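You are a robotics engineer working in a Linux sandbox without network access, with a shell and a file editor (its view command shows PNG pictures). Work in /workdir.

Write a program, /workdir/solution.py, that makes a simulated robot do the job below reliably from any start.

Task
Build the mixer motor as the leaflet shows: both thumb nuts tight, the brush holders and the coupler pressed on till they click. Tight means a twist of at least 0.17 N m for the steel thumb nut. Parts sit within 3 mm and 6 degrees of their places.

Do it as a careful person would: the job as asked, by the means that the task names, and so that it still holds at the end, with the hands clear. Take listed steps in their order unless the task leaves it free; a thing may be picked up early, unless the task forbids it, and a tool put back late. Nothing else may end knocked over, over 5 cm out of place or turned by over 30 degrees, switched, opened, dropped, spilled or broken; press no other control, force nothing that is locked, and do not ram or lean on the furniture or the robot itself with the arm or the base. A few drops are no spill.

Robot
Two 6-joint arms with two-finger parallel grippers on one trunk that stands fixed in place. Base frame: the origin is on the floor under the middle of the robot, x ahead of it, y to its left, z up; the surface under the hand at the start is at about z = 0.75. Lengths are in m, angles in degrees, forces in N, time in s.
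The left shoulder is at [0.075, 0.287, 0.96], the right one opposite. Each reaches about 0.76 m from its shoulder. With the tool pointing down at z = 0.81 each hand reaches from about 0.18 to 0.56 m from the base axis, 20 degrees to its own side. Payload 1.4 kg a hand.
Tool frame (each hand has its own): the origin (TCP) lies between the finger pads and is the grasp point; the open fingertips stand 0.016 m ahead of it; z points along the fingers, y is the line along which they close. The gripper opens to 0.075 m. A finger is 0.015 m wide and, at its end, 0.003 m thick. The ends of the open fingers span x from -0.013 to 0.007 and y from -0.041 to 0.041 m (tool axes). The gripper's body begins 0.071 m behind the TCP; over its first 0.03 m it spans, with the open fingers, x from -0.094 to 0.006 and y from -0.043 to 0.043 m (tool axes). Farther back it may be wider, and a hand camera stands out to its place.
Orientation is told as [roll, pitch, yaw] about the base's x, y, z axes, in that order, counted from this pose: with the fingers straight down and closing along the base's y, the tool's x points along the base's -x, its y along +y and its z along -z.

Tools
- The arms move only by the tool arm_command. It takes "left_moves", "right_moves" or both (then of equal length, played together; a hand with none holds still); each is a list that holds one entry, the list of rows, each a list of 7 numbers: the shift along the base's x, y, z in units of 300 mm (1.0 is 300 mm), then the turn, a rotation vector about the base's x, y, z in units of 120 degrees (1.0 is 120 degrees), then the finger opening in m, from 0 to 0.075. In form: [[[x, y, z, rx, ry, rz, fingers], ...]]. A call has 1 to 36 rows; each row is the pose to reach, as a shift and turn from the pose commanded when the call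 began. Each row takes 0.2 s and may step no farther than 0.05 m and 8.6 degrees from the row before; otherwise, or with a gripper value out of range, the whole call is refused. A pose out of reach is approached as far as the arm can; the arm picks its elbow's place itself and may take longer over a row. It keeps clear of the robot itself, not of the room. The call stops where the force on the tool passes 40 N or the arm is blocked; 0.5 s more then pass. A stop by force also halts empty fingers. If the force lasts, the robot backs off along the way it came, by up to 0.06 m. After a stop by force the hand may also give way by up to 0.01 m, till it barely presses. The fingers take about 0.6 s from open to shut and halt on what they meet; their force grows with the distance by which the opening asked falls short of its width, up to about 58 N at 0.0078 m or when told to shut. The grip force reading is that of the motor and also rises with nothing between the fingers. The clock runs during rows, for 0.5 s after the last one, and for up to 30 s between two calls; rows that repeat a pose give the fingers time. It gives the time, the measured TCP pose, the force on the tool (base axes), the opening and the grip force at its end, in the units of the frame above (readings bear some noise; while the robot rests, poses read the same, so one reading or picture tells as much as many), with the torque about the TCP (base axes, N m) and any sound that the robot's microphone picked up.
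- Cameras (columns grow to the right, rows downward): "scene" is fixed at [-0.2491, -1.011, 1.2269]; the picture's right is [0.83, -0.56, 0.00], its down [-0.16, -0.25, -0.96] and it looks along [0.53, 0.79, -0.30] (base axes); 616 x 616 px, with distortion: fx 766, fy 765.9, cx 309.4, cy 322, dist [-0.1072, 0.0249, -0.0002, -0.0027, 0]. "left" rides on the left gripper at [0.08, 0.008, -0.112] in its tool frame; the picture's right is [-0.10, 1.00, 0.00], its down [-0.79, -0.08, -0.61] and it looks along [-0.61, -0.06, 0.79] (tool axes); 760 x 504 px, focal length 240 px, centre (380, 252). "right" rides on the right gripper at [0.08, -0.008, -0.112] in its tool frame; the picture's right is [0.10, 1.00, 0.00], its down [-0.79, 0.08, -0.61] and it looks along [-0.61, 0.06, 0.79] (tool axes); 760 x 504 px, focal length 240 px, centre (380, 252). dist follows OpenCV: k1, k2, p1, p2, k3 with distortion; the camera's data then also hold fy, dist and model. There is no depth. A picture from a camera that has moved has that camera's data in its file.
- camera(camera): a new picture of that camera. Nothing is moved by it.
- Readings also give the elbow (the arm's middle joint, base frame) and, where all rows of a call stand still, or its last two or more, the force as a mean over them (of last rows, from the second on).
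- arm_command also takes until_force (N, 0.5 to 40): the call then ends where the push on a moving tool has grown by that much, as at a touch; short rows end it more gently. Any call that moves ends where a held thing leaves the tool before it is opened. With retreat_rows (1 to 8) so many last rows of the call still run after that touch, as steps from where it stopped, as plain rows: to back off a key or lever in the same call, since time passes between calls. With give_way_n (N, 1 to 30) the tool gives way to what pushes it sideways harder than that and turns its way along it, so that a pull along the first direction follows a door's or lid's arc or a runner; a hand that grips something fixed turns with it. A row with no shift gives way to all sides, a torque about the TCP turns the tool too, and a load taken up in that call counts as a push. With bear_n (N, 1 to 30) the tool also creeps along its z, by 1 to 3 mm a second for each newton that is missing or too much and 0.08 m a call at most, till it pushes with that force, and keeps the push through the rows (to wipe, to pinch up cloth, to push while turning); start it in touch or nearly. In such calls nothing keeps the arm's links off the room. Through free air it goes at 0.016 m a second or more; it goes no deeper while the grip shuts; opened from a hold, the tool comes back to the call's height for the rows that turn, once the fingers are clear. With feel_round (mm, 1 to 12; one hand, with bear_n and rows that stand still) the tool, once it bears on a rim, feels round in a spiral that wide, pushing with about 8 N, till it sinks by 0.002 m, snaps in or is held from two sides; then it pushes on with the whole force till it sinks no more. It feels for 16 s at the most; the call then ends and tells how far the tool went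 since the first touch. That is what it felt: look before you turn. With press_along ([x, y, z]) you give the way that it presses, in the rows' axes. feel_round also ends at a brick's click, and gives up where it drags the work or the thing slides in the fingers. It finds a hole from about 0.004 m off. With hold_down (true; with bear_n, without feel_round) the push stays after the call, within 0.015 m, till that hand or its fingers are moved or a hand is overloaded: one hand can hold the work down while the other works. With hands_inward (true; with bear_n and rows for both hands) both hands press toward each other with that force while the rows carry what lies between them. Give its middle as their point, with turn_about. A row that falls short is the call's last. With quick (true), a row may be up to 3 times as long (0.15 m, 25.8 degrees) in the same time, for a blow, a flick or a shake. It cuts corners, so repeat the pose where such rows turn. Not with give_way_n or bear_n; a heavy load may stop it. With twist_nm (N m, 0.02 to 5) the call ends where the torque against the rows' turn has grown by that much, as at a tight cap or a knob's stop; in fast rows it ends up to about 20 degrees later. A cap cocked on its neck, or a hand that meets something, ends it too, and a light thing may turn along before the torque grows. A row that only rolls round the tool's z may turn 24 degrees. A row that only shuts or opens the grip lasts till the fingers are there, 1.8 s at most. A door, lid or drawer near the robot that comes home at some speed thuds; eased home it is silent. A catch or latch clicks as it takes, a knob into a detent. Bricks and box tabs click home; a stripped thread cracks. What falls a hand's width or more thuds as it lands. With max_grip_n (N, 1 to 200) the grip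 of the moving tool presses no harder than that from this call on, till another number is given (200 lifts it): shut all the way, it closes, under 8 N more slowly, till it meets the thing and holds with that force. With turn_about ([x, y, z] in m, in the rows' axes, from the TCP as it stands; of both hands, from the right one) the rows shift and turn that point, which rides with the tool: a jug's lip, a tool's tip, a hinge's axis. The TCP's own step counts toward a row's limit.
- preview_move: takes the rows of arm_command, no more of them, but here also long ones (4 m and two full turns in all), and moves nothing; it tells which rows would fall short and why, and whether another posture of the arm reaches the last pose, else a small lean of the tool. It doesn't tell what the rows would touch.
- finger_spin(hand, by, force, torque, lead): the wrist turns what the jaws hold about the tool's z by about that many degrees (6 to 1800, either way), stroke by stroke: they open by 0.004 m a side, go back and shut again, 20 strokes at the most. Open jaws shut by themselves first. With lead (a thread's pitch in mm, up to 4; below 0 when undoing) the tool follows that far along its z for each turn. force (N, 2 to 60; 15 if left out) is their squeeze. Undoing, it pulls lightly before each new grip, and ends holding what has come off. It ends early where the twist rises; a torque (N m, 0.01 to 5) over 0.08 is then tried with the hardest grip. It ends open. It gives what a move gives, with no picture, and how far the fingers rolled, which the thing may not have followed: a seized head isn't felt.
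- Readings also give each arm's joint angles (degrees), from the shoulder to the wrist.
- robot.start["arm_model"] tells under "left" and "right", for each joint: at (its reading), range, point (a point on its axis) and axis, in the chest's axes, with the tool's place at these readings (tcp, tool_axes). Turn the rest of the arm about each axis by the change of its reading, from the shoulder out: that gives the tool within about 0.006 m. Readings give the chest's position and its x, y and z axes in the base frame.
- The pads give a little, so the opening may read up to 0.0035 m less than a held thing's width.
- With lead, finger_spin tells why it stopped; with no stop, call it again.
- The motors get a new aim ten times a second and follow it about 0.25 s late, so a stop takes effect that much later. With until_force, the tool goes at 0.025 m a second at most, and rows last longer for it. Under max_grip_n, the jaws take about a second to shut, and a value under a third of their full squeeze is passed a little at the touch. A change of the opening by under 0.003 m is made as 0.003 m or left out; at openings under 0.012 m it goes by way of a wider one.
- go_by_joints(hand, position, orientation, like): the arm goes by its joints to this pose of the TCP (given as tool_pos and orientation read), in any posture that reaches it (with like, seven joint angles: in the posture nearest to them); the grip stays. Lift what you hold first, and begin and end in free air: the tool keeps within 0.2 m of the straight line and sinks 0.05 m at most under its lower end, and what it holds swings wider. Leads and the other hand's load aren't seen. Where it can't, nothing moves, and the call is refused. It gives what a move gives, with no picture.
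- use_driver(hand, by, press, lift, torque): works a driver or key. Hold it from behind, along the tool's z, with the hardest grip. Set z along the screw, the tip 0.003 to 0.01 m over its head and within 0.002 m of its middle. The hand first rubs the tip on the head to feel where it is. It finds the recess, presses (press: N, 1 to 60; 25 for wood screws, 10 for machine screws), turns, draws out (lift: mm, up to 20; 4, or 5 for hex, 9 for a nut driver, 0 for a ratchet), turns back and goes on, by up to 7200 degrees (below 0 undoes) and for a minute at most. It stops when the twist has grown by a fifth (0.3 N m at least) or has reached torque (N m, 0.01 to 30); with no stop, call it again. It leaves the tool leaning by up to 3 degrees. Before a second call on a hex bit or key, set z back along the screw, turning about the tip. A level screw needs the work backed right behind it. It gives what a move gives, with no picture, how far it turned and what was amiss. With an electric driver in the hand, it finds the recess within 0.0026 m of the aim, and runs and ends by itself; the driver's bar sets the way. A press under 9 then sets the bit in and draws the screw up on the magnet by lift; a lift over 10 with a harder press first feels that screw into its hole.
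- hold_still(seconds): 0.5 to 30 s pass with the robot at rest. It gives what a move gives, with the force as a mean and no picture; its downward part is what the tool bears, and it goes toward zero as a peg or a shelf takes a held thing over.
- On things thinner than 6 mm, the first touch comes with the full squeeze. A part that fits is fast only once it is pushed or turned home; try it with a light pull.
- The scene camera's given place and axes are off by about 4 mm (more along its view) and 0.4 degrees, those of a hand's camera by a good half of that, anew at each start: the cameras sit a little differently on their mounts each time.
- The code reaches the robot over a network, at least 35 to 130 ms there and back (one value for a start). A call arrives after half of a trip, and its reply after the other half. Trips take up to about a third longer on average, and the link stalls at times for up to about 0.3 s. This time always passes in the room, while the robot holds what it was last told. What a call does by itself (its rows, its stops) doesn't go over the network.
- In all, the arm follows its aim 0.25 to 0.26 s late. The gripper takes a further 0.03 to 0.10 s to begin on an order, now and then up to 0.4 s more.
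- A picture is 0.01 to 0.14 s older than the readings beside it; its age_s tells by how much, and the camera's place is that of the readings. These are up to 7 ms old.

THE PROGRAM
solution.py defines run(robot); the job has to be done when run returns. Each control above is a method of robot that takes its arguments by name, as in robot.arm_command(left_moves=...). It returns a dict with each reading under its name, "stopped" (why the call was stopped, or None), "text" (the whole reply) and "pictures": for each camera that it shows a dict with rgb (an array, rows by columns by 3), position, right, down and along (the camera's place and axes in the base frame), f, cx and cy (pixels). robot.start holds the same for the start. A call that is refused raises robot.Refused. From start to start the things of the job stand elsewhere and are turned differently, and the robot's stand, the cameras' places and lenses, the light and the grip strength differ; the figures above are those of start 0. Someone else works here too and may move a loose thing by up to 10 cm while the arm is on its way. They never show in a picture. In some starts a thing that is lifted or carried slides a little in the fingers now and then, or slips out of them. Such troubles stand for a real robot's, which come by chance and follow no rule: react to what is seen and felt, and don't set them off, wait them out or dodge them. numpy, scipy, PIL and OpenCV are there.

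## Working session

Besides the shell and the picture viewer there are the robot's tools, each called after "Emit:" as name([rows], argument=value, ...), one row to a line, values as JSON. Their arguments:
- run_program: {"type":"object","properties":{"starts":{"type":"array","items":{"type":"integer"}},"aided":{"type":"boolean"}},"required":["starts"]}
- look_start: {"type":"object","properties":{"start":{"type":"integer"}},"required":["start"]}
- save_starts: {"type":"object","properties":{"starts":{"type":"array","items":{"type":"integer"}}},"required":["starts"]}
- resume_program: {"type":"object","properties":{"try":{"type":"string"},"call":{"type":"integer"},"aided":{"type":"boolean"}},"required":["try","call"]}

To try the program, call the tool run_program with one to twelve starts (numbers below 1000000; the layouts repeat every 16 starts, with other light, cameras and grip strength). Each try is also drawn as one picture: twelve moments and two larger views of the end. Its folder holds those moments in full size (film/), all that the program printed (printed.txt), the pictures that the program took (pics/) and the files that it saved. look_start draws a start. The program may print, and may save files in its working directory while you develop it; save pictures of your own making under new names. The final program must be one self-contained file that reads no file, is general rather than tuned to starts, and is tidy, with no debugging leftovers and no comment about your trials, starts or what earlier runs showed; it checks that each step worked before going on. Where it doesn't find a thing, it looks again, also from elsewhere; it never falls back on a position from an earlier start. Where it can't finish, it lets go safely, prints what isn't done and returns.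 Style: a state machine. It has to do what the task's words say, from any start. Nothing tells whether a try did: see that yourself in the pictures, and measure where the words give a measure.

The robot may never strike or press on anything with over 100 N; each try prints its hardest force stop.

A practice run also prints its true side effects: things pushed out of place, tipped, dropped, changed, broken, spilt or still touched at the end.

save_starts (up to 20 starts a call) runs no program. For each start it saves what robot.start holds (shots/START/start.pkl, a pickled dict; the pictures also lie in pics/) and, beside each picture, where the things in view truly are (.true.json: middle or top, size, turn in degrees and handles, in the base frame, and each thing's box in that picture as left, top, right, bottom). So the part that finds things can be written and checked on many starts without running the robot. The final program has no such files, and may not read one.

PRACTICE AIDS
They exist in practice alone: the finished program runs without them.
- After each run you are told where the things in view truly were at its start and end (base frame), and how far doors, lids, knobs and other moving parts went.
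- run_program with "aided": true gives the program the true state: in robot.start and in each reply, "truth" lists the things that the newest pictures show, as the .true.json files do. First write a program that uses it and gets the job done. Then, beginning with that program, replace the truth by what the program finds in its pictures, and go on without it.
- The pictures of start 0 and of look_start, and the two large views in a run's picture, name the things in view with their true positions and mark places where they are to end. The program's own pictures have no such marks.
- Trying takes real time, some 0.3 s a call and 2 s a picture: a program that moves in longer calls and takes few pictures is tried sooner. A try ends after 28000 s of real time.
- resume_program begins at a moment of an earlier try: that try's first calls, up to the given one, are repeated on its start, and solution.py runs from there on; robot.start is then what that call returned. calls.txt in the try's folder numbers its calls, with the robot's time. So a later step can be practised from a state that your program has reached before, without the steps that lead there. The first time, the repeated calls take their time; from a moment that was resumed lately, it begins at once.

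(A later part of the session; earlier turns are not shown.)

```bash
cd /workdir; cat src/l_job.py
```

```text
# ---------------------------------------------------------------- the leaflet's steps

@dataclass(eq=False)
class Step:
    kind: Kind
    seat: tuple             # where the part's origin belongs, in mm in the frame's axes
    gates: tuple            # its heights where it has to find a hole or a pin
    release: float = 0      # how far over the seat it may be let go

    @property
    def bottom(self):
        return self.seat[2] + self.release

    @property
    def top(self):
        """A height at which the part passes over the motor."""
        return max(self.gates[0], STUD_TOP) + 15

    def pose(self, height=None):
        x, y, z = self.seat
        return pose(position=np.array([x, y, z if height is None else height]) * MM)


SHAFT_TOP = 141
STAGES = [
    [Step(BEARING, (0, 0, 19), (24,), release=2)],
    [Step(HOLDER, (0, side * SOCKET_Y, 21), (30,)) for side in (1, -1)],
    [Step(BRASS, (side * STUD_X, 0, 14), (STUD_TOP,)) for side in (1, -1)],
    [Step(STATOR, (0, 0, 45.7), (STUD_TOP - 6.3,))],
    [Step(ARMATURE, (0, 0, 18), (80, 44, 29))],
    [Step(BLUE, (side * STUD_X, 0, 72), (STUD_TOP,)) for side in (1, -1)],
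    [Step(BRIDGE, (0, 0, 92), (SHAFT_TOP, STUD_TOP))],
    [Step(NUT, (side * STUD_X, 0, 99.6), (STUD_TOP,), release=3.4) for side in (1, -1)],
    [Step(BEARING, (0, 0, 100), (SHAFT_TOP, 105), release=2)],
    [Step(FAN, (0, 0, 110), (SHAFT_TOP,))],
    [Step(COUPLER, (0, 0, 129), (SHAFT_TOP,))],
]


def round_stud(seat, yaws, grasp):
    return seat @ pose(about("z", yaws)) @ grasp.tool


def longest_stroke(hand, seat, grasp, cloud):
    """The angles of the longest clockwise turn that the hand has room for round a nut's seat."""
    yaws = -np.arange(0, 720, 6.0)
    tools = round_stud(seat, yaws, grasp)
    free = joint_room(hand, joints_for(hand, tools)) > 9
    if free.any():
        free[free] = bulk_at(35).clearance(tools[free], cloud[cloud[:, 2] > BENCH + STUD_TOP * MM]) > 3 * MM
    return max((part[1:] for part in np.split(yaws, np.flatnonzero(~free))), key=len)


def seat_of(step, world, cloud):
    part = Thing(step.kind, world.motor.pose @ step.pose(step.bottom))
    seat = Placement(part, (step.top - step.bottom) * MM, RELEASE_GAP, 0.5 * MM, cloud)
    if step.kind is NUT:
        for (i, hand), (j, grasp) in product(enumerate(SIDES), enumerate(seat.grasps)):
            stroke = longest_stroke(hand, world.motor.pose @ step.pose(), grasp, cloud) if abs(grasp.pitch) <= 32 else []
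            seat.costs[i, :, j] += 200 / len(stroke) + (grasp.pitch / 6) ** 2 if len(stroke) > 6 else np.inf
    return seat


def plan_step(steps, world):
    """The cheapest next carry toward one of the steps, and that step if the carry completes it."""
    moves = []
    for thing in (thing for thing in world.things if thing.kind is steps[0].kind):
        cloud = world.cloud(thing)
        seats = {seat_of(step, world, cloud): step for step in steps}
        move = plan_move(on_bench(thing, cloud, 3 * MM), list(seats), lambda: stops_for(thing, world))
        if move:
            moves.append((move, seats.get(move.target)))
    return min(moves, key=lambda pair: pair[0].cost, default=(None, None))


def plan_room(thing, world):
    """A carry that takes a neighbour away from the thing or from the motor."""
    crowded_spots = np.array([thing.middle[:2], world.motor.middle[:2]])
    reserved = np.vstack([ring(radius, 12, spot) for spot in crowded_spots for radius in (0.03, 0.07)])
    distances = {other: (length(crowded_spots - other.middle[:2]) - [0, 0.04]).min() for other in world.things if other is not thing}
    for other in sorted(distances, key=distances.get):
        move = distances[other] < 0.1 and other.kind is not BOARD and plan_aside(other, world, [reserved])
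        if move:
            return move
    return None


# ---------------------------------------------------------------- places to look from

# x, y (to the hand's own side), yaw, pitch and lean of the tool for a look round the whole bench
SURVEY = [(0.30, 0.34, 0, 0, 0), (0.45, 0.36, 0, 25, 0), (0.42, 0.44, -75, 5, 0), (0.36, 0.26, 0, 5, 25),
          (0.43, 0.26, -85, 0, 0), (0.45, 0.20, 0, 25, 0), (0.41, 0.08, -95, 5, 10), (0.43, 0.03, -10, 25, 0),
          (0.30, 0.08, -20, 0, 0), (0.38, 0.13, 55, 5, -10), (0.43, 0.30, 75, 0, -10), (0.36, 0.30, 10, 10, -25)]
# outward and sideways shift, yaw and pitch of the tool for a look round one place
CLOSE_UP = [(-0.09, 0, 0, 0), (-0.02, 0.09, -50, 0), (0.04, 0.04, 30, 15), (0.04, -0.04, -30, 15), (-0.02, -0.09, 50, 0)]


def survey_pose(hand, x, y, yaw, pitch, lean, height):
    side = SIDES[hand]
    return pose(tool_axes(side * yaw, pitch, side * lean), [x, side * y, height])


def parking(hand):
    return survey_pose(hand, 0.24, 0.45, 30, 0, 0, 1.0)


def close_ups(place, height):
    """The nearer hand, and tool poses that show the place from several sides."""
    hand = min(SIDES, key=lambda name: length(place - arm_root(name)))
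    bearing = angle(*(place - arm_root(hand))[1::-1])
    for out, aside, yaw, pitch in CLOSE_UP:
        T = pose(tool_axes(bearing + yaw, pitch), np.append(place[:2], height) + about("z", bearing) @ [out, aside, 0])
        yield hand, chain(hand, raised(hand, joints_for(hand, T), height))[0]


# ---------------------------------------------------------------- the job

AS_SEEN = np.array([20, 20, 1.5, 0.25, 0.25, 20])       # as ON_BENCH, with the camera's error
IN_HAND = np.array([0.6, 0.4, 0.6, 0.3, 1.0, 0.3])      # how far a held part may have shifted, in the tool's axes
ON_MOTOR = np.array([0.7, 0.7, 3, 1.5, 1.5, 3])
SLIDES = steps_grid(either_way(7.5, 1.5), [0], either_way(10.5, 1.5), [0], either_way(24, 4), [0])
SEEK_RADII = (2.0, 2.5, 3.0, 3.5, 2.5, 4.0, 3.0, 4.5)   # mm, one for each try at a hole
TIGHT = 0.31            # N m as read, well over 0.17 N m and the wrist's own friction
PATIENCE = 8            # setbacks in a row before giving up


class State(Enum):
    SURVEY = auto()
    PLAN = auto()
    FIND = auto()
    HAUL = auto()
    PICK = auto()
    SET_DOWN = auto()
    FIT = auto()
    TIGHTEN = auto()
    CHECK = auto()
    RECOVER = auto()
    FINISH = auto()
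    END = auto()


class Job:
    """The state machine: each state is a method that returns the next state."""

    def __init__(self, robot):
        self.robot = robot
        self.calibrations = {name: Calibration(name) for name in SIDES}
        self.hands = {name: Hand(robot, name, self.calibrations) for name in SIDES}
        self.hand = None        # the one that is not parked
        self.world = self.hauling = self.move = self.step = self.spin = None
        self.doubt = None       # a place where things may not be as they are thought to be
        self.stages = [list(stage) for stage in STAGES]
        self.setbacks = self.carries = self.hauls = 0
        self.state = State.SURVEY

    def advance(self):
        try:
            self.state = getattr(self, self.state.name.lower())()
        except (Setback, self.robot.Refused) as trouble:
            print(f"Setback in {self.state.name}: {trouble}")
            self.setbacks += 1
            self.state = State.RECOVER if self.setbacks <= PATIENCE else State.FINISH

    # ------------------------------------------------------------ getting about

    def travel(self, goal):
        hand = self.hand
        bulk = Bulk(max(hand.width, hand.opening), hand.load)
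        tools = route(hand.name, hand.tool, goal, self.world.cloud(), bulk)
        hand.follow(list(hand.calibration.joints_for(tools)))

    def use(self, name):
        if self.hand is not None and self.hand.name != name:
            self.travel(parking(self.hand.name))
        self.hand = self.hands[name]
        return self.hand

    def back_off(self):
        """Straight up, till the hand and its load are over what stands around."""
        hand = self.hand
        cloud = np.vstack([thing.skin for thing in self.world.everything()])
        top = cloud[length(cloud[:, :2] - hand.tool[:2, 3]) < 0.07, 2].max(initial=BENCH + 0.03) - BENCH
        rise = top + 0.015 - Bulk(hand.width, hand.load).height(hand.tool)
        if rise > 0:
            hand.send(straight(hand.command, hand.aim(shifted(hand.tool, rise * UP)), 0.012))

    # ------------------------------------------------------------ looking

    def look_round(self, viewpoints):
        views = []
        for name, T in viewpoints:
            if bulk_at(75).clearance(T[None], self.world.cloud())[0] > 0.015:
                self.use(name)
                self.travel(T)
                views.append(self.hand.look())
        return views

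    def see_load(self, view):
        """Corrects how the part sits in the fingers, also after it has slid."""
        hand, others = self.hand, self.world.everything()
        if not hand.grips:
            raise Setback(f"the {hand.load.kind.name} has left the fingers")
        held = Thing(hand.load.kind, view.tool @ hand.load.pose)
        seen = sightings(held, [view], others)
        match = refine(held, seen, IN_HAND, axes=view.tool[:3, :3])
        if seen:
            slid = Thing(held.kind, best_of(view.tool @ nudged(np.eye(4), SLIDES) @ hand.load.pose, seen))
            slid_match = refine(slid, sightings(slid, [view], others), IN_HAND, axes=view.tool[:3, :3])
            if slid_match > match + 0.12:
                held, match = slid, slid_match
        hand.load.pose = inverse(view.tool) @ held.pose
        return match

    def see_motor(self, view):
        motor, before = self.world.motor, self.world.motor.pose
        others = self.world.things + ([self.hand.held] if self.hand.load else [])
        for reach in (4, 16):
            motor.pose = before
            relocate(motor, [view], others, reach)
            match = refine(motor, sightings(motor, [view], others), AS_SEEN, (2, 1.5, 1.5), motor.settled)
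            if match > FOUND:
                return match
        motor.pose, self.doubt = before, before[:3, 3]
        raise Setback("the motor is not where it was")

    def see_work(self):
        view = self.hand.look()
        self.see_load(view)
        self.see_motor(view)

    # ------------------------------------------------------------ finding and planning

    def survey(self):
        for hand in self.hands.values():
            if hand.read[2, 3] < 0.95:
                hand.glide(shifted(hand.tool, (0.96 - hand.read[2, 3]) * UP), 0.03)
            hand.opening = 0.03
            hand.follow([joints_for(hand.name, parking(hand.name))])
        views = []
        for name, hand in self.hands.items():
            for place in SURVEY:
                hand.follow([joints_for(name, survey_pose(name, *place, 0.93 + 0.005 * self.setbacks))], 0.045)
                views.append(hand.look())
            hand.follow([joints_for(name, parking(name))])
        spots, equations = calibrate_by_spots(views, self.calibrations)
        things = search([kind for kind in KINDS for _ in range(kind.count)], views, [])
        if not any(thing.kind is FRAME for thing in things):
            raise Setback("the frame is not in sight")
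        calibrate_by_things(views, self.calibrations, things, equations)
        self.world = World(things, spots)
        return State.FIND if self.world.missing() else State.PLAN

    def find(self):
        world, height = self.world, 0.9 + 0.005 * self.setbacks
        if self.doubt is not None:
            views = self.look_round(close_ups(self.doubt, height))
            if views:
                world.update(views, bounds(self.doubt[None], 0.15))
            self.doubt = None
        if set(world.missing()) - {BOARD}:
            views = self.look_round((name, survey_pose(name, *place, height + 0.02)) for name in SIDES for place in SURVEY)
            world.update(views, WORK_AREA)
        return State.PLAN

    def plan(self):
        self.stages = [stage for stage in self.stages if stage]
        if not self.stages:
            return State.FINISH
        world, steps = self.world, self.stages[0]
        parts = [thing for thing in world.things if thing.kind is steps[0].kind]
        if not parts:
            raise Setback(f"no {steps[0].kind.name} is in sight")
        self.carries += 1
        if self.carries > 2 * PATIENCE:
            return State.FINISH
        self.hauling = plan_haul(world) if not world.fitted and self.hauls < 3 else None
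        if self.hauling and not self.hauling.first:
            return State.HAUL
        self.move, self.step = (self.hauling.first, None) if self.hauling else plan_step(steps, world)
        if not self.move and world.drop_guard(parts[0]):
            return State.PLAN
        self.move = self.move or plan_room(parts[0], world)
        if not self.move:
            self.doubt = parts[0].middle
            raise Setback(f"no grasp brings the {steps[0].kind.name} to its place")
        return State.PICK

    # ------------------------------------------------------------ work on the bench

    def haul(self):
        hauling, motor, hand = self.hauling, self.world.motor, self.use(self.hauling.hand)
        on_frame, width = inverse(motor.pose) @ hauling.tool, PINCHES[FRAME][0].width * MM
        self.hauls += 1
        self.travel(chain(hand.name, raised(hand.name, joints_for(hand.name, hauling.tool), BENCH + 0.135))[0])
        self.see_motor(hand.look())
        hand.set_fingers(width + 2 * RELEASE_GAP)
        self.travel(shifted(motor.pose @ on_frame, 0.025 * UP))
        self.see_motor(hand.look())
        hand.arrive(shifted(motor.pose @ on_frame, 0.012 * UP), 1.5 * MM)
        hand.arrive(motor.pose @ on_frame)
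        try:
            hand.grip(width)
            goal = shifted(motor.pose @ on_frame, hauling.shift)
            hand.work_to(shifted(goal, 0.012 * unit(hauling.shift)), pace=6 * MM)
            hand.work_to(hand.tool, pace=6 * MM)
            motor.pose = hand.tool @ inverse(on_frame)
            motor.pose = motor.settled
        finally:
            hand.set_fingers(width + 2 * RELEASE_GAP)
        hand.glide(shifted(hand.tool, 0.03 * UP))
        self.see_motor(hand.look())
        self.back_off()
        return State.PLAN

    def pick(self):
        move, hand, thing = self.move, self.use(self.move.hand), self.move.source.thing
        tool = move.source.tool_for(move.choice, hand.tool)
        on_thing, others = inverse(thing.pose) @ tool, self.world.everything(thing)
        self.doubt = thing.middle
        self.travel(shifted(tool, move.source.rise * UP))
        if relocate(thing, [hand.look()], others, 8) < FOUND:
            raise Setback(f"the {thing.kind.name} is not where it was")
        hand.opening = min(move.grasp.width + 2 * PICK_GAP, WIDEST)
        tool = thing.pose @ on_thing
        hand.arrive(shifted(tool, (move.source.rise - 0.008) * UP), 2 * MM, 2)
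        hand.glide(shifted(tool, 0.004 * UP), 0.01)
        hand.arrive(tool)
        try:
            hand.grip(move.grasp.width)
        except Setback:
            hand.set_fingers(move.grasp.width + 2 * PICK_GAP)
            raise
        view = hand.look()
        relocate(thing, [view], others, 3)
        self.world.things.remove(thing)
        self.doubt = None
        hand.load = Thing(thing.kind, inverse(view.tool) @ thing.pose @ on_thing @ inverse(move.grasp.tool))
        hand.glide(shifted(tool, move.source.rise * UP))
        return State.FIT if self.step else State.SET_DOWN

    def target_pose(self):
        move = self.move
        return move.target.tool_for(move.choice, self.hand.tool) @ inverse(move.grasp.tool)

    def set_down(self):
        hand, target, place = self.hand, self.move.target, self.target_pose()
        self.travel(shifted(place @ inverse(hand.load.pose), target.rise * UP))
        self.see_load(hand.look())
        tool = place @ inverse(hand.load.pose)
        for height in (target.rise - 0.012, 0.012, 0.004, 0.0, -0.0015):
            hand.glide(shifted(tool, height * UP))
        hand.load = None
        hand.set_fingers(self.move.grasp.width + 2 * PICK_GAP)
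        thing = Thing(target.thing.kind, target.thing.settled, target.thing.rest)
        self.doubt = thing.middle
        hand.glide(shifted(tool, target.rise * UP))
        if relocate(thing, [hand.look()], self.world.everything(), 8) < FOUND:
            raise Setback(f"the {thing.kind.name} is not where it was put")
        self.world.things.append(thing)
        self.doubt = None
        return State.PLAN

    # ------------------------------------------------------------ work on the motor

    def tool_at(self, height):
        """The tool's pose with the held part at this height over its seat's place."""
        return self.world.motor.pose @ self.step.pose(height) @ self.spin @ inverse(self.hand.load.pose)

    def height(self):
        return (inverse(self.world.motor.pose) @ self.hand.held.pose)[2, 3] / MM

    def off_axis(self):
        """The shift that would bring the held part over its seat."""
        return gap(self.hand.tool, self.tool_at(self.height()))[:3] * [1, 1, 0]

    def fit(self):
        hand, step = self.hand, self.step
        self.spin = pose((inverse(self.world.motor.pose) @ self.target_pose())[:3, :3])
        if step.kind is NUT:
            self.spin = pose(about("z", self.stroke()[0]))
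        self.travel(self.tool_at(step.top))
        self.see_work()
        for gate in step.gates:
            self.pass_gate(gate)
        if step.kind is NUT:
            return State.TIGHTEN
        if self.height() > step.bottom + 1 and step.kind not in (HOLDER, COUPLER):
            hand.work_to(self.tool_at(step.bottom - 2), pace=5 * MM, linger=1)
            self.see_work()
        return State.CHECK

    def pass_gate(self, gate):
        """Lowers the part in small circles till it finds its way; each try allows for the drift of the last."""
        hand, step, drift, clicks = self.hand, self.step, np.zeros(3), self.hand.clicks
        for attempt, radius in enumerate(SEEK_RADII):
            if gate == step.gates[0] and not attempt:
                hand.arrive(self.tool_at(gate + 7), 1.5 * MM)
            else:
                hand.work_to(self.tool_at(gate + 5), pace=5 * MM)
            self.see_work()
            hand.work_to(shifted(self.tool_at(max(gate - 8, step.bottom - 4)), drift), radius * MM, linger=5)
            self.see_work()
            miss = self.off_axis()
            if step.kind in (HOLDER, COUPLER):
                passed = hand.clicks > clicks or length(miss) < 1.6 * MM and self.press()
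            elif step.kind is NUT:
                passed = length(miss) < 1.6 * MM and self.height() < gate - 1
            else:
                passed = self.height() < max(gate - 4, step.bottom + 1)
            if passed:
                return
            drift = np.clip(drift + 0.7 * miss, -5 * MM, 5 * MM)
        raise Setback(f"the {step.kind.name} does not go in")

    def press(self):
        """Pushes ever harder on the held part. Tells whether it went home."""
        hand, seat, clicks = self.hand, self.step.seat[2], self.hand.clicks
        hand.work_to(self.tool_at(seat - 6), 2 * MM, 2 * MM, 2)
        for depth in range(14, 70, 9):
            if hand.clicks > clicks or hand.force[2] > 30:
                break
            hand.work_to(self.tool_at(seat - depth), pace=3 * MM)
        hand.work_to(self.tool_at(self.height() - 4), pace=6 * MM)
        self.see_work()
        return hand.clicks > clicks or self.height() < seat + 1

    def stroke(self):
        seat = self.world.motor.pose @ self.step.pose()
        return longest_stroke(self.hand.name, seat, self.move.grasp, self.world.cloud())

    def tighten(self):
        """Spins the nut down stroke by stroke; once the twist has risen, goes on in steps and reads it."""
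        hand, yaws, width = self.hand, self.stroke(), self.move.grasp.width
        lift, rise, snug = hand.lag[2], (self.height() - self.step.seat[2]) * MM, False
        tools = round_stud(self.world.motor.pose @ self.step.pose(), yaws, self.move.grasp)
        press = 4 * MM * (yaws[1:] > yaws[-3])

        def wind(poses, rises, **options):
            return hand.send(shifted(hand.as_read(poses), np.multiply.outer(rises, UP)), **options)

        for _ in np.arange(0, 4000, yaws[0] - yaws[-1]):
            if snug:
                twists = [0]
                for tool in tools[1:12]:
                    wind(np.array([tool] * 4), lift)
                    twists.append(hand.twist)
                    if np.mean(twists[-2:]) > TIGHT:
                        return State.CHECK
                if np.mean(twists[-4:]) > 0.85 * TIGHT:       # the pads slip on the nut
                    return State.CHECK
                snug = np.mean(twists[-4:]) > 0.5 * TIGHT
            else:
                snug = not wind(tools[1:], rise + lift - press, twist_nm=0.2)
            rise = 0
            hand.set_fingers(width + 2 * RELEASE_GAP)
            reached = np.argmin(length(gap(hand.tool, tools)[:, 3:]))
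            wind(tools[reached::-1], lift)
            lift += 0.5 * gap(hand.tool, tools[0])[2]
            hand.grip(width)
        raise Setback("the nut does not tighten")

    def check(self):
        hand, step, world = self.hand, self.step, self.world
        hand.load = None
        hand.set_fingers(self.move.grasp.width + 2 * RELEASE_GAP)
        hand.glide(shifted(hand.tool, min(self.move.target.rise, 0.05) * UP))
        view = hand.look()
        self.see_motor(view)
        self.see_fitted(view)
        world.add_fitted(Thing(step.kind, step.pose()))
        self.stages[0].remove(step)
        self.setbacks = self.carries = 0
        return State.PLAN

    def see_fitted(self, view):
        """How well the part shows on its way to the seat, and how high over the seat (mm)."""
        step, others = self.step, self.world.everything()
        seat = self.world.motor.pose @ step.pose() @ self.spin
        rises = np.arange(-1, step.gates[0] - step.seat[2] + 2)
        part = Thing(step.kind, seat)
        seen = sightings(part, [view], others)
        if not seen:
            return 0, 0
        part.pose = best_of(shifted(seat, rises[:, None] * MM * UP), seen)
        match = refine(part, sightings(part, [view], others), ON_MOTOR)
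        return match, gap(seat, part.pose)[2] / MM

    # ------------------------------------------------------------ after a setback, and at the end

    def recover(self):
        if self.world is None:
            return State.SURVEY
        hand = self.hand
        if hand is None:
            return State.FIND
        if hand.load and not hand.grips:
            self.doubt, hand.load = hand.held.middle, None
        self.back_off()
        if not hand.load:
            return State.FIND
        return State.FIT if self.step else State.SET_DOWN

    def finish(self):
        try:
            if self.hand:
                self.back_off()
                self.travel(parking(self.hand.name))
        except (Setback, self.robot.Refused) as trouble:
            print(f"The hand could not be parked: {trouble}")
        left = [step.kind.name for stage in self.stages for step in stage]
        print("Not done: " + ", ".join(left) if left else "The motor is built.")
        return State.END


def run(robot):
    job = Job(robot)
    while job.state is not State.END:
        job.advance()
```

```bash
cd /workdir; cat dev/sum.py; cat dev/off.py; cat dev/t19.py; cat dev/ed.py; python3 dev/sum.py 026 | cut -c1-220 | head -120
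```

```text
import sys,glob,re
for d in sorted(glob.glob('/workdir/runs/%s_start*'%sys.argv[1]),key=lambda d:int(d.split('start')[-1])):
    L=open(d+'/out.txt').read().split('\n');st=[l for l in L if l.startswith('==')];print('#####',d.split('/')[-1],st[-1][:50])
    cur=''
    for l in L:
        if l.startswith('=='):
            cur=l.split()[1]
            if ' PICK ' in l: part=' '.join(l.split()[6:])[:48]
        elif re.search(r'Setback|UPDATE|  truth \[|Traceback|Error|Not done|is built|could not',l): print('  ',cur,l[:330], '<'+part+'>' if 'Setback' in l and 'part' in dir() else '')
        elif 'arm_command' in l and 'torque grew' not in l and not re.search(r'heard: (snap|click)',l): print('  ',l[:230])
import sys,os,time; sys.path.insert(0,'/workdir/dev')
os.environ['OMP_NUM_THREADS']='1';os.environ['OPENBLAS_NUM_THREADS']='1'
import lib,build,pickle; build.load(globals())
np.set_printoptions(suppress=True,precision=2,linewidth=200);cv2.setNumThreads(1)
NAMES={'motor frame':FRAME,'ball bearing':BEARING,'long brass pillar':BRASS,'short blue pillar':BLUE,'stator':STATOR,'armature':ARMATURE,'bearing bridge':BRIDGE,'cooling fan':FAN,'brush holder':HOLDER,'steel thumb nut':NUT,'black coupler':COUPLER,'peg board':BOARD}
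def true_thing(t):
    k=NAMES[t['name']];R=about('z',t['yaw'])
    if k is HOLDER and t['tilt']>45: R=R@about('y',-90)
    T=pose(R,np.array(t['centre'])-R@k.middle);rest=(0,8 if T[2,3]>.755 else 0)
    if k is HOLDER and t['tilt']>45: T=T@pose(about('z',180));rest=k.rests[0]
    return Thing(k,T,rest)
def mkview(l,cal):
    h=l['cam'];T=pose(lib.rpy2R(l['read'][h+'_orientation']),l['read'][h+'_tool_pos']);v=View(l['pic'],cal[h],joints_for(h,T),l['read'][h+'_width']);v.tag=l['tag'];v.truth=l['truth'];return v
def survey(s,cached=True):
    dn=f'/workdir/runs/008_start{s}' if isinstance(s,int) else s;L=lib.load_log(dn);cal={h:Calibration(h) for h in SIDES}
    V=[mkview(l,cal) for l in L if l['tag']=='survey'];f=dn+'/cal.pkl'
    if cached and os.path.exists(f):
        vals,cams,spots=pickle.load(open(f,'rb'));cal={h:Calibration(h,vals[h]) for h in SIDES}
        for v,c in zip(V,cams): v.camera=c;v.mount=cal[v.hand].mount
    else:
        spots,eq=calibrate_by_spots(V,cal);F=search([k for k in KINDS for i in range(k.count)],V,[]);calibrate_by_things(V,cal,F,eq);print('found',len(F));pickle.dump(({h:c.values for h,c in cal.items()},[v.camera for v in V],spots),open(f,'wb'))
    tr={(t['name'],tuple(t['centre'])):t for l in L for t in l['truth'] or [] if t['name'] in NAMES}
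    return L,V,cal,spots,[true_thing(t) for t in tr.values()]
def draw(v,things,c,half=.04,n=300,others=()):
    p=dict(rgb=v.rgb,f=v.focal,cx=v.centre[0]+.5,cy=v.centre[1]+.5);c=np.asarray(c);im=lib.look_at(p,c,half,n,v.camera)
    z=unit(c-v.eye);ex=unit(np.cross(z,UP));ey=np.cross(z,ex)
    for t in things:
        X=carry(t.pose,t.kind.shape.outline(carry(inverse(t.pose),v.eye))[0]);X=X[~v.behind(X,[o for o in list(things)+list(others) if o is not t])];d=X-v.eye;d=d/(d@z)[:,None]*length(c-v.eye)
        for u in np.c_[d@ex,d@ey]/half*n/2+n/2: cv2.circle(im,tuple((u*16).astype(int)),12,(0,255,0),-1,16,4)
    return im
STARTS=(1,4,7,12,13,14,15)
import glob
def ld(run,n,start=None):
    d=glob.glob('/workdir/runs/%s_start%s'%(run,'*' if start is None else start))[0];p=pickle.load(open(d+'/v/%04d.pkl'%n,'rb'))
    v=View(dict(rgb=cv2.imdecode(p['png'],1),f=p['f'],cx=380,cy=252),Calibration(p['hand'],p['cal']),p['joints'],p['opening']);v.truth=p['truth'];v.n=n;return v
def ldjob(run,n,start=None):
    d=glob.glob('/workdir/runs/%s_start%s'%(run,'*' if start is None else start))[0]
    f=max((f for f in glob.glob(d+'/ck/*') if int(os.path.basename(f)[:4])<=n),key=os.path.getmtime)
    class U(pickle.Unpickler):
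        def persistent_load(s,i): return None if i=='robot' else KINDS[int(i[1:])] if i[0]=='K' else STAGES[int(i[1:].split(',')[0])][int(i.split(',')[1])]
        def find_class(s,m,n): return globals()[n] if m in('harness','__main__','off') else super().find_class(m,n)
    j=U(open(f,'rb')).load()
    return j
def save(f,ims,cols=3):
    ims=list(ims);ims+=[np.zeros_like(ims[0])]*(-len(ims)%cols)
    cv2.imwrite(f,np.vstack([np.hstack(ims[i:i+cols]) for i in range(0,len(ims),cols)]))
def topview(W,extra=(),S=1000):
    im=np.full((int(.75*S),int(1.3*S),3),255,np.uint8);px=lambda p:(int((.65-p[1])*S),int((.85-p[0])*S))
    for x in np.arange(.1,.85,.1): cv2.line(im,px((x,-.65)),px((x,.65)),(225,225,225));cv2.putText(im,'%.1f'%x,px((x,.64)),0,.4,0)
    for y in np.arange(-.6,.65,.1): cv2.line(im,px((.1,y)),px((.85,y)),(225,225,225));cv2.putText(im,'%.1f'%y,px((.11,y)),0,.4,0)
    C=W.cloud()
    for p in C[np.argsort(C[:,2])]: cv2.circle(im,px(p),1,tuple(int(c) for c in cv2.applyColorMap(np.uint8([[np.clip((p[2]-.75)/.15*255,0,255)]]),cv2.COLORMAP_JET)[0,0]),-1)
    for t in W.things: cv2.putText(im,t.kind.name[:5],px(t.middle+[.015,-.012,0]),0,.4,0)
    for P in extra:
        for p in P: cv2.circle(im,px(p),2,(255,0,255),-1)
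    return im
class Rb: start={f'{h}_{k}':v for h in SIDES for k,v in dict(orientation=[0,0,0],tool_pos=[.3,SIDES[h]*.3,1],width=.07,wrist_force=[0,0,0],torque=[0,0,0]).items()}
def world(l):
    things,spots=pickle.load(open('/workdir/dev/worlds.pkl','rb'))[l]
    return World([Thing(KINDS[k],T,r) for k,T,r in things],spots)
from off import *
def views(run,s,ns,half=.03,size=400):
    out=[]
    for n in ns:
        v=ld(run,n,s);j=ldjob(run,n,s);h=j.hands[v.hand];T=[Thing(h.load.kind,v.tool@h.load.pose)] if h.load else []
        c=T[0].middle if T else v.tool[:3,3]
        out.append(draw(v,T,c,half,size))
    return out
if __name__=='__main__':
    save('/tmp/a.png',views('026',38,(761,763,765))+views('026',33,(957,959,961)),3)
def sub(f,a,b):
    f='/workdir/'+f;s=open(f).read();assert s.count(a)==1,(f,a,s.count(a));open(f,'w').write(s.replace(a,b,1))
##### 026_start32 == #438 FINISH t=627 real=988 cpu=49 
   #117 Setback in FIT: the bearing does not go in <bearing left pitch -8 turn 0 cost 3.9 -> (0, 0, >
   #153 Setback in FIT: the bearing does not go in <bearing left pitch -8 turn 0 cost 3.9 -> (0, 0, >
   #189 Setback in FIT: the bearing does not go in <bearing left pitch -8 turn 0 cost 3.9 -> (0, 0, >
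   #224 Setback in FIT: the bearing does not go in <bearing left pitch -8 turn 0 cost 3.9 -> (0, 0, >
   #261 Setback in FIT: the bearing does not go in <bearing left pitch -8 turn 0 cost 3.9 -> (0, 0, >
   #296 Setback in FIT: the bearing does not go in <bearing left pitch -8 turn 0 cost 3.9 -> (0, 0, >
   #332 Setback in FIT: the bearing does not go in <bearing left pitch -8 turn 0 cost 3.9 -> (0, 0, >
   #368 Setback in FIT: the bearing does not go in <bearing left pitch -8 turn 0 cost 3.9 -> (0, 0, >
   #404 Setback in FIT: the bearing does not go in <bearing left pitch -8 turn 0 cost 3.9 -> (0, 0, >
   #438 Not done: bearing, brush holder, brush holder, brass pillar, brass pillar, stator, armature, blue pillar, blue pillar, bridge, thumb nut, thumb nut, bearing, fan, coupler 
##### 026_start33 == #1010 RECOVER t=1718 real=3002 cpu=116 
   #52    #101 UPDATE lost [] found [('armature', array([ 0.47, -0.36,  0.81]), (0, 0))] missing [] 
   #52       truth [] 
      #367 arm_command {} stopped in row 5 (right hand): the held thing left the tool; the commanded pose is now the measured one ['heard: thud', 'stopped in row 5 (right hand): the held thing left the tool; the commande
   #366 Setback in FIT: the right hand was stopped: stopped in row 5 (right hand): the held thing left the tool; the commanded pose is now the measured one <brass pillar right pitch -4 turn 0 cost 0.9 -> (>
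   #367    #377 UPDATE lost [] found [('brass pillar', array([ 0.41, -0.11,  0.76]), (90, 7))] missing [] 
   #367       truth [] 
      #388 arm_command {} stopped in row 5 (right hand): the held thing left the tool; the commanded pose is now the measured one ['stopped in row 5 (right hand): the held thing left the tool; the commanded pose is now t
   #387 Setback in FIT: the right hand was stopped: stopped in row 5 (right hand): the held thing left the tool; the commanded pose is now the measured one <brass pillar right pitch 24 turn 0 cost 2.1 -> (>
   #388    #398 UPDATE lost [] found [('brass pillar', array([ 0.61, -0.28,  0.77]), (0, 0))] missing [] 
   #388       truth [] 
      #551 arm_command {} stopped in row 1 (left hand): the held thing left the tool; the commanded pose is now the measured one ['stopped in row 1 (left hand): the held thing left the tool; the commanded pose is now the
   #550 Setback in FIT: the left hand was stopped: stopped in row 1 (left hand): the held thing left the tool; the commanded pose is now the measured one <bridge left pitch 4 turn 0 cost 0.2 -> (0, 0, 92>
   #552    #562 UPDATE lost [] found [('bridge', array([0.42, 0.38, 0.76]), (0, 0))] missing [] 
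   #552       truth [] 
      #572 arm_command {} stopped in row 4 (left hand): the held thing left the tool; the commanded pose is now the measured one ['stopped in row 4 (left hand): the held thing left the tool; the commanded pose is now the
   #571 Setback in FIT: the left hand was stopped: stopped in row 4 (left hand): the held thing left the tool; the commanded pose is now the measured one <bridge left pitch 4 turn 0 cost 0.1 -> (0, 0, 92>
   #572    #582 UPDATE lost [] found [('bridge', array([0.43, 0.39, 0.76]), (0, 0))] missing [] 
   #572       truth [] 
      #830 arm_command {} None ['left hand out of reach, approached as far as the arm can: row 1 (row 1: joint 6 at its end (1 is at the shoulder); short by 0.007 m and 1.0 degrees)']
      #832 arm_command {} None ['left hand out of reach, approached as far as the arm can: row 1 (row 1: joint 6 at its end (1 is at the shoulder); short by 0.007 m and 2.0 degrees)']
      #834 arm_command {} None ['left hand out of reach, approached as far as the arm can: row 1 (row 1: joint 6 at its end (1 is at the shoulder); short by 0.005 m and 2.0 degrees)']
   #822 Setback in PICK: the left hand has no proper hold <bearing left pitch -8 turn 0 cost 2.4 -> (0, 0, >
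      #841 arm_command {} None ['left hand out of reach, approached as far as the arm can: row 1 (row 1: joint 4 at its end (1 is at the shoulder); short by 0.006 m and 3.0 degrees)']
   #837 Setback in FIND: the left hand fell short <bearing left pitch -8 turn 0 cost 2.4 -> (0, 0, >
   #841    #851 UPDATE lost [] found [] missing [] 
   #841       truth [] 
   #863 Setback in FIT: the bearing does not go in <bearing left pitch -12 turn 0 cost 2.4 -> (0, 0,>
   #955 Setback in FIT: the coupler does not go in <coupler left pitch -12 turn 0 cost 1.4 -> (0, 0,>
##### 026_start34 == #650 FINISH t=1158 real=2096 cpu=86 
   #115 Setback in PICK: the brush holder is not where it was <brush holder right pitch 0 turn -90 cost 16.2 ->>
   #118    #128 UPDATE lost [('brush holder', array([ 0.37, -0.31,  0.76]))] found [('brush holder', array([ 0.39, -0.21,  0.76]), (90, 7.9))] missing [] 
   #118       truth [] 
   #650 The motor is built. 
##### 026_start35 == #361 FINISH t=548 real=761 cpu=45 
   #71 Setback in HAUL: the motor is not where it was <stator right pitch 0 turn 0 cost 0.0 -> (array([>
   #77    #87 UPDATE lost [] found [] missing [] 
   #77       truth [] 
      #88 arm_command {} None ['right hand out of reach, approached as far as the arm can: row 5 (row 5: joint 4 at its end (1 is at the shoulder); short by 0.004 m and 3.0 degrees)']
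   #87 Setback in HAUL: the right hand fell short <stator right pitch 0 turn 0 cost 0.0 -> (array([>
   #113 Setback in FIT: the bearing does not go in <bearing right pitch 40 turn 0 cost 5.9 -> (0, 0,>
   #148 Setback in FIT: the bearing does not go in <bearing right pitch 40 turn 0 cost 5.9 -> (0, 0,>
   #184 Setback in FIT: the bearing does not go in <bearing right pitch 40 turn 0 cost 5.9 -> (0, 0,>
   #220 Setback in FIT: the bearing does not go in <bearing right pitch 40 turn 0 cost 5.9 -> (0, 0,>
   #255 Setback in FIT: the bearing does not go in <bearing right pitch 40 turn 0 cost 5.9 -> (0, 0,>
   #292 Setback in FIT: the bearing does not go in <bearing right pitch 40 turn 0 cost 5.9 -> (0, 0,>
   #327 Setback in FIT: the bearing does not go in <bearing right pitch 40 turn 0 cost 5.9 -> (0, 0,>
   #361 Not done: bearing, brush holder, brush holder, brass pillar, brass pillar, stator, armature, blue pillar, blue pillar, bridge, thumb nut, thumb nut, bearing, fan, coupler 
##### 026_start36 == #617 FINISH t=1024 real=1467 cpu=90 
      #543 arm_command {} stopped in row 11 (right hand): the held thing left the tool; the commanded pose is now the measured one ['heard: thud', 'stopped in row 11 (right hand): the held thing left the tool; the comman
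   #542 Setback in FIT: the right hand was stopped: stopped in row 11 (right hand): the held thing left the tool; the commanded pose is now the measured one <thumb nut right pitch 0 turn 0 cost 11.3 -> (-40>
   #543    #553 UPDATE lost [] found [('thumb nut', array([ 0.46, -0.01,  0.76]), (90, 12.5))] missing [] 
   #543       truth [] 
   #553 Setback in PLAN: no grasp brings the thumb nut to its place <thumb nut right pitch 0 turn 0 cost 11.3 -> (-40>
   #554    #560 UPDATE lost [] found [] missing [] 
   #554       truth [] 
   #560 Setback in PLAN: no grasp brings the thumb nut to its place <thumb nut right pitch 0 turn 0 cost 11.3 -> (-40>
   #560    #566 UPDATE lost [] found [] missing [] 
   #560       truth [] 
   #566 Setback in PLAN: no grasp brings the thumb nut to its place <thumb nut right pitch 0 turn 0 cost 11.3 -> (-40>
   #566    #576 UPDATE lost [] found [] missing [] 
   #566       truth [] 
   #576 Setback in PLAN: no grasp brings the thumb nut to its place <thumb nut right pitch 0 turn 0 cost 11.3 -> (-40>
   #577    #587 UPDATE lost [] found [] missing [] 
   #577       truth [] 
   #587 Setback in PLAN: no grasp brings the thumb nut to its place <thumb nut right pitch 0 turn 0 cost 11.3 -> (-40>
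   #587    #597 UPDATE lost [] found [] missing [] 
   #587       truth [] 
   #597 Setback in PLAN: no grasp brings the thumb nut to its place <thumb nut right pitch 0 turn 0 cost 11.3 -> (-40>
   #597    #607 UPDATE lost [] found [] missing [] 
   #597       truth [] 
   #607 Setback in PLAN: no grasp brings the thumb nut to its place <thumb nut right pitch 0 turn 0 cost 11.3 -> (-40>
   #607    #617 UPDATE lost [] found [] missing [] 
   #607       truth [] 
   #617 Setback in PLAN: no grasp brings the thumb nut to its place <thumb nut right pitch 0 turn 0 cost 11.3 -> (-40>
   #617 Not done: thumb nut, bearing, fan, coupler 
##### 026_start37 == #408 FINISH t=671 real=814 cpu=111 
      #111 arm_command {} stopped in row 8 (right hand): the held thing left the tool; the commanded pose is now the measured one ['heard: thud', 'stopped in row 8 (right hand): the held thing left the tool; the commande
   #110 Setback in FIT: the right hand was stopped: stopped in row 8 (right hand): the held thing left the tool; the commanded pose is now the measured one <bearing right pitch 44 turn 0 cost 6.5 -> (0, 0,>
   #111    #122 UPDATE lost [] found [] missing ['bearing'] 
   #111       truth [('ball bearing', [0.56, 0.343, 0.755], 0), ('ball bearing', [0.625, 0.005, 0.755], 0)] 
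   #111    #171 UPDATE lost [] found [('bearing', array([0.56, 0.34, 0.75]), (0, 0))] missing [] 
   #111       truth [('ball bearing', [0.625, 0.005, 0.755], 0)] 
      #205 arm_command {} stopped in row 14 (right hand): the held thing left the tool; the commanded pose is now the measured one ['stopped in row 14 (right hand): the held thing left the tool; the commanded pose is now
   #204 Setback in SET_DOWN: the right hand was stopped: stopped in row 14 (right hand): the held thing left the tool; the commanded pose is now the measured one <brush holder right pitch -44 turn 0 cost 14.2 ->>
   #206    #216 UPDATE lost [] found [('brush holder', array([ 0.42, -0.18,  0.76]), (180, 23))] missing [] 
   #206       truth [('ball bearing', [0.625, 0.005, 0.755], 0)] 
   #303 Setback in PICK: the coupler is not where it was <coupler left pitch 16 turn 0 cost 0.7 -> (array(>
   #306    #316 UPDATE lost [('coupler', array([0.5 , 0.01, 0.76]))] found [('coupler', array([ 0.47, -0.07,  0.76]), (0, 0))] missing [] 
   #306       truth [('ball bearing', [0.625, 0.005, 0.755], 0)] 
   #337 Setback in PLAN: no grasp brings the brush holder to its place <blue pillar right pitch 0 turn 0 cost 0.1 -> (ar>
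   #338    #348 UPDATE lost [] found [] missing [] 
   #338       truth [('ball bearing', [0.625, 0.005, 0.755], 0)] 
   #348 Setback in PLAN: no grasp brings the brush holder to its place <blue pillar right pitch 0 turn 0 cost 0.1 -> (ar>
   #348    #358 UPDATE lost [] found [] missing [] 
   #348       truth [('ball bearing', [0.625, 0.005, 0.755], 0)] 
   #358 Setback in PLAN: no grasp brings the brush holder to its place <blue pillar right pitch 0 turn 0 cost 0.1 -> (ar>
   #358    #368 UPDATE lost [] found [] missing [] 
   #358       truth [('ball bearing', [0.625, 0.005, 0.755], 0)] 
   #368 Setback in PLAN: no grasp brings the brush holder to its place <blue pillar right pitch 0 turn 0 cost 0.1 -> (ar>
   #368    #378 UPDATE lost [] found [] missing [] 
   #368       truth [('ball bearing', [0.625, 0.005, 0.755], 0)] 
   #378 Setback in PLAN: no grasp brings the brush holder to its place <blue pillar right pitch 0 turn 0 cost 0.1 -> (ar>
   #378    #388 UPDATE lost [] found [] missing [] 
   #378       truth [('ball bearing', [0.625, 0.005, 0.755], 0)] 
   #388 Setback in PLAN: no grasp brings the brush holder to its place <blue pillar right pitch 0 turn 0 cost 0.1 -> (ar>
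   #388    #398 UPDATE lost [] found [] missing [] 
   #388       truth [('ball bearing', [0.625, 0.005, 0.755], 0)] 
   #398 Setback in PLAN: no grasp brings the brush holder to its place <blue pillar right pitch 0 turn 0 cost 0.1 -> (ar>
```

```bash
cd /workdir; ls runs/026_start33; sed -n '/== #1[01][0-9] PICK/,+32p' runs/026_start32/out.txt | cut -c1-200 | head -50; cat dev/t18.py
```

```text
calls.txt
ck
film
film.png
moves.pkl
out.txt
pics
printed.txt
solution.py
v
== #108 PICK t=170 real=213 cpu=29 bearing left pitch -8 turn 0 cost 3.9 -> (0, 0, 19)
   #111 arrive miss [-0.32  0.26 -0.22  0.02  0.04  0.48]
   #114 arrive miss [ 0.59  0.08  1.    0.06 -0.45  0.08]
   #115 fingers 17.0 -> 24.7 58.1
== #117 FIT t=182 real=225 cpu=29 
   #119 load match 0.74 shift [ 0.09 -0.    0.19  0.   -0.12  0.  ] truth-est [ 0.92  0.24 -0.51]
   #119 motor match 0.52 shift [-2.38  0.07 -1.67  0.39 -0.09 -0.39] part at [  1.25  -1.03 125.3 ]  bearing (-2.0 -0.2 z0 125.0) t0 y-99
   #121 arrive miss [-0.96  0.21 -0.62  0.15  0.17 -0.11]
   #122 load match 0.69 shift [ 0.1  -0.02 -0.15 -0.    0.   -0.  ] truth-est [ 1.14  1.39 -0.98]
   #122 motor match 0.51 shift [ 0.5  -1.33  0.92  0.01  0.09  0.01] part at [ 1.1  -0.26 30.85]  bearing (-2.0 -0.2 z0 31.0) t0 y-99
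   #123 work (0.002,) at [-0.67 -0.97 22.04] miss [-0.79  0.7  -5.05  0.27  0.35 -0.22] F [-1.1  1.   1.4]
   #124 load match 0.74 shift [-0.01  0.03 -0.15  0.   -0.3   0.  ] truth-est [ 0.65  0.16 -0.32]
   #124 motor match 0.54 shift [ 0.5   0.4  -0.41  0.    0.07  0.1 ] part at [-1.1  -0.51 22.6 ]  bearing (1.0 0.1 z0 23.0) t0 y-99
   #125 work () at [ 0.32  1.27 26.18] miss [ 1.14 -0.34  2.83 -0.39 -0.31 -0.12] F [-1.4  0.2 -0.6]
   #126 load match 0.71 shift [ 0.03 -0.01 -0.09 -0.01 -0.06 -0.  ] truth-est [ 0.19 -0.36 -1.  ]
   #126 motor match 0.49 shift [ 0.1   0.56  0.55  0.01 -0.02 -0.04] part at [-0.26  1.31 25.73]  bearing (0.2 -2.0 z0 26.0) t1 y-99
   #127 work (0.0025,) at [-1.4  -1.49 23.24] miss [-1.37  2.28 -6.24  0.06  0.28 -0.13] F [2.  0.1 3.4]
   #128 load match 0.71 shift [ 0.09  0.03 -0.08  0.01 -0.21  0.  ] truth-est [ 0.68 -0.01 -0.6 ]
   #128 motor match 0.50 shift [ 0.44  0.08 -0.33  0.03 -0.03  0.11] part at [-1.48 -0.98 23.65]  bearing (0.9 1.1 z0 24.0) t0 y-99
   #129 work () at [-0.17  0.91 26.35] miss [ 0.92  0.13  2.65 -0.22 -0.01 -0.07] F [-1.   0.7 -1. ]
   #130 load match 0.73 shift [ 0.08  0.   -0.14 -0.01  0.14 -0.  ] truth-est [ 0.41 -0.48 -1.45]
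   #130 motor match 0.51 shift [-0.24  0.46  0.41 -0.03 -0.04  0.03] part at [-0.62  0.65 26.09]  bearing (0.1 -1.0 z0 26.0) t1 y-99
   #131 work (0.003,) at [ 0.08 -0.21 22.2 ] miss [-0.76  1.75 -5.21  0.06  0.18 -0.09] F [-3.9  1.2  2.2]
   #132 load match 0.76 shift [-0.02 -0.02 -0.11 -0.   -0.07 -0.  ] truth-est [-0.5  -1.1  -0.67]
   #132 motor match 0.55 shift [ 0.53  0.21 -0.82  0.04  0.1   0.08] part at [-0.18  0.31 23.13]  bearing (0.1 -1.0 z0 23.0) t0 y-100
   #133 work () at [-1.12  1.01 27.61] miss [ 1.17  1.01  1.38 -0.01  0.16  0.1 ] F [-0.7 -0.1 -0.6]
   #134 load match 0.72 shift [ 0.13 -0.   -0.04 -0.    0.2  -0.  ] truth-est [ 1.36 -0.22 -1.21]
   #134 motor match 0.50 shift [-0.95 -0.81  0.72 -0.06 -0.02 -0.11] part at [-0.26  0.25 26.95]  bearing (-0.0 0.0 z0 27.0) t1 y-100
   #135 work (0.0035,) at [ 0.4  -0.54 22.66] miss [-0.89  1.57 -5.66  0.01  0.03 -0.13] F [ 1.  -0.3  2.4]
   #136 load match 0.77 shift [-0.02  0.01 -0.04  0.   -0.02  0.  ] truth-est [ 0.49  0.18 -0.96]
   #136 motor match 0.53 shift [ 0.66 -0.   -0.55  0.04 -0.03 -0.05] part at [ 0.36  0.08 23.25]  bearing (-1.0 -0.1 z0 23.0) t0 y-100
   #137 work () at [-0.8  -0.08 27.64] miss [-0.01  0.81  1.37 -0.06 -0.07 -0.06] F [-0.9  1.1 -0.1]
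   #138 load match 0.74 shift [ 0.11 -0.02 -0.09  0.01  0.03  0.  ] truth-est [ 1.54  0.39 -1.45]
from off import *
for d in sorted(glob.glob('../runs/026_start*')):
    s=int(d.split('start')[-1]);out=[]
    prev=None
    for f in sorted(glob.glob(d+'/ck/*'),key=os.path.getmtime):
        n,st=os.path.basename(f)[:-4].split('_',1)
        if st in('FIT','SET_DOWN') and prev=='PICK':
            j=ldjob('026',int(n),s);h=j.hand
            if h.load is None: continue
            e=gap(j.move.grasp.tool,inverse(h.load.pose))/STEP
            e=j.move.source.thing.pose[:3,:3]@e[:3]
            out.append('%s%d %.1f'%(h.load.kind.name[:3],j.move.grasp.pitch,e[2]))
        prev=st
    print(s,'|'.join(out))
```

```bash
cd /workdir; python3 dev/sum.py 026 | cut -c1-200 | sed -n '/start38/,$p' | grep -v 'truth \[\]' | head -40; grep -h FITTED runs/026_start*/out.txt | awk '{$1="";print}' | sort | cut -c1-60 | awk '{printf "%s; ",$0} END{print ""}' | sed 's/ FITTED //g'
```

```text
##### 026_start38 == #1050 RECOVER t=1731 real=3547 cpu=107 
   #759 Setback in FIT: the coupler does not go in <coupler left pitch -12 turn 0 cost 1.2 -> (0, 0,>
   #844 Setback in FIT: the coupler does not go in <coupler left pitch -12 turn 0 cost 1.2 -> (0, 0,>
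   #910 Setback in FIT: the coupler does not go in <coupler left pitch -12 turn 0 cost 1.2 -> (0, 0,>
   #976 Setback in FIT: the coupler does not go in <coupler left pitch -12 turn 0 cost 1.2 -> (0, 0,>
##### 026_start39 == #838 FINISH t=1363 real=2530 cpu=116 
      #391 arm_command {} None ["right hand out of reach, approached as far as the arm can: row 1 (row 1: the arm would meet the robot's body; short by 0.004 m and 0.0 degrees)"]
   #428 Setback in TIGHTEN: the right hand has no proper hold <thumb nut right pitch 0 turn 0 cost 5.3 -> (40, >
   #489    #499 UPDATE lost [] found [] missing ['thumb nut'] 
   #489    #548 UPDATE lost [] found [] missing ['thumb nut'] 
   #558 Setback in FIT: the thumb nut does not go in <thumb nut right pitch 0 turn 0 cost 5.4 -> (40, >
   #594 Setback in FIT: the thumb nut does not go in <thumb nut right pitch 0 turn 0 cost 5.4 -> (40, >
   #629 Setback in FIT: the thumb nut does not go in <thumb nut right pitch 0 turn 0 cost 5.4 -> (40, >
   #664 Setback in FIT: the thumb nut does not go in <thumb nut right pitch 0 turn 0 cost 5.4 -> (40, >
   #699 Setback in FIT: the thumb nut does not go in <thumb nut right pitch 0 turn 0 cost 5.4 -> (40, >
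   #734 Setback in FIT: the thumb nut does not go in <thumb nut right pitch 0 turn 0 cost 5.4 -> (40, >
   #769 Setback in FIT: the thumb nut does not go in <thumb nut right pitch 0 turn 0 cost 5.4 -> (40, >
   #804 Setback in FIT: the thumb nut does not go in <thumb nut right pitch 0 turn 0 cost 5.4 -> (40, >
   #838 Not done: thumb nut, thumb nut, bearing, fan, coupler 
armature [ 0.54 -1.32]; armature [ 0.58 -0.35]; armature [ 0.62 -2.48]; armature [ 0.64 -2.37]; armature [ 0.69 -1.15]; bearing [ 0.64 -0.24]; bearing [ 0.66 -1.25]; bearing [ 0.72 -0.04]; bearing [ 0.75 -0.08]; bearing [ 0.86 -0.6 ]; bearing [ 0.87 -0.8 ]; bearing [0.53 0.08]; bearing [0.64 0.07]; bearing [0.79 0.2 ]; blue pillar [ 0.52 -1.12]; blue pillar [ 0.52 -1.19]; blue pillar [ 0.58 -2.07]; blue pillar [ 0.59 -0.47]; blue pillar [ 0.6 -0.91]; blue pillar [ 0.61 -0.3 ]; blue pillar [ 0.65 -0.28]; blue pillar [ 0.65 -0.31]; blue pillar [ 0.75 -0.31]; blue pillar [0.7 2.66]; brass pillar [ 0.56 -1.76]; brass pillar [ 0.6 -0.16]; brass pillar [ 0.64 -0.67]; brass pillar [ 0.66 -0.12]; brass pillar [ 0.72 -0.01]; brass pillar [0.52 0.32]; brass pillar [0.52 0.57]; brass pillar [0.53 1.72]; brass pillar [0.62 0.5 ]; brass pillar [0.69 0.64]; bridge [ 0.54 -0.02]; bridge [0.45 1.4 ]; bridge [0.52 1.21]; bridge [0.53 0.11]; bridge [0.59 0.16]; brush holder [ 0.23 -0.68]; brush holder [ 0.4 -0.69]; brush holder [ 0.44 -0.3 ]; brush holder [ 0.44 -0.67]; brush holder [ 0.49 -0.36]; brush holder [ 0.49 -0.73]; brush holder [ 0.5 -0.52]; brush holder [ 0.58 -0.26]; brush holder [ 0.63 -0.13]; brush holder [ 0.64 -1.6 ]; brush holder [0.66 0.14]; coupler [0.57 1.66]; fan [ 0.63 -1.25]; fan [0.53 0.14]; fan [0.66 0.84]; stator [ 0.64 -0.32]; stator [0.6 0.35]; stator [0.66 1.03]; stator [0.66 1.16]; stator [0.69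 1.04]; thumb nut [ 0.45 -0.51]; thumb nut [ 0.47 -1.02]; thumb nut [ 0.53 -0.19]; thumb nut [ 0.59 -0.05]; thumb nut [ 0.61 -0.2 ]; thumb nut [ 0.63 -0.42]; thumb nut [0.6 0.34]; 
```

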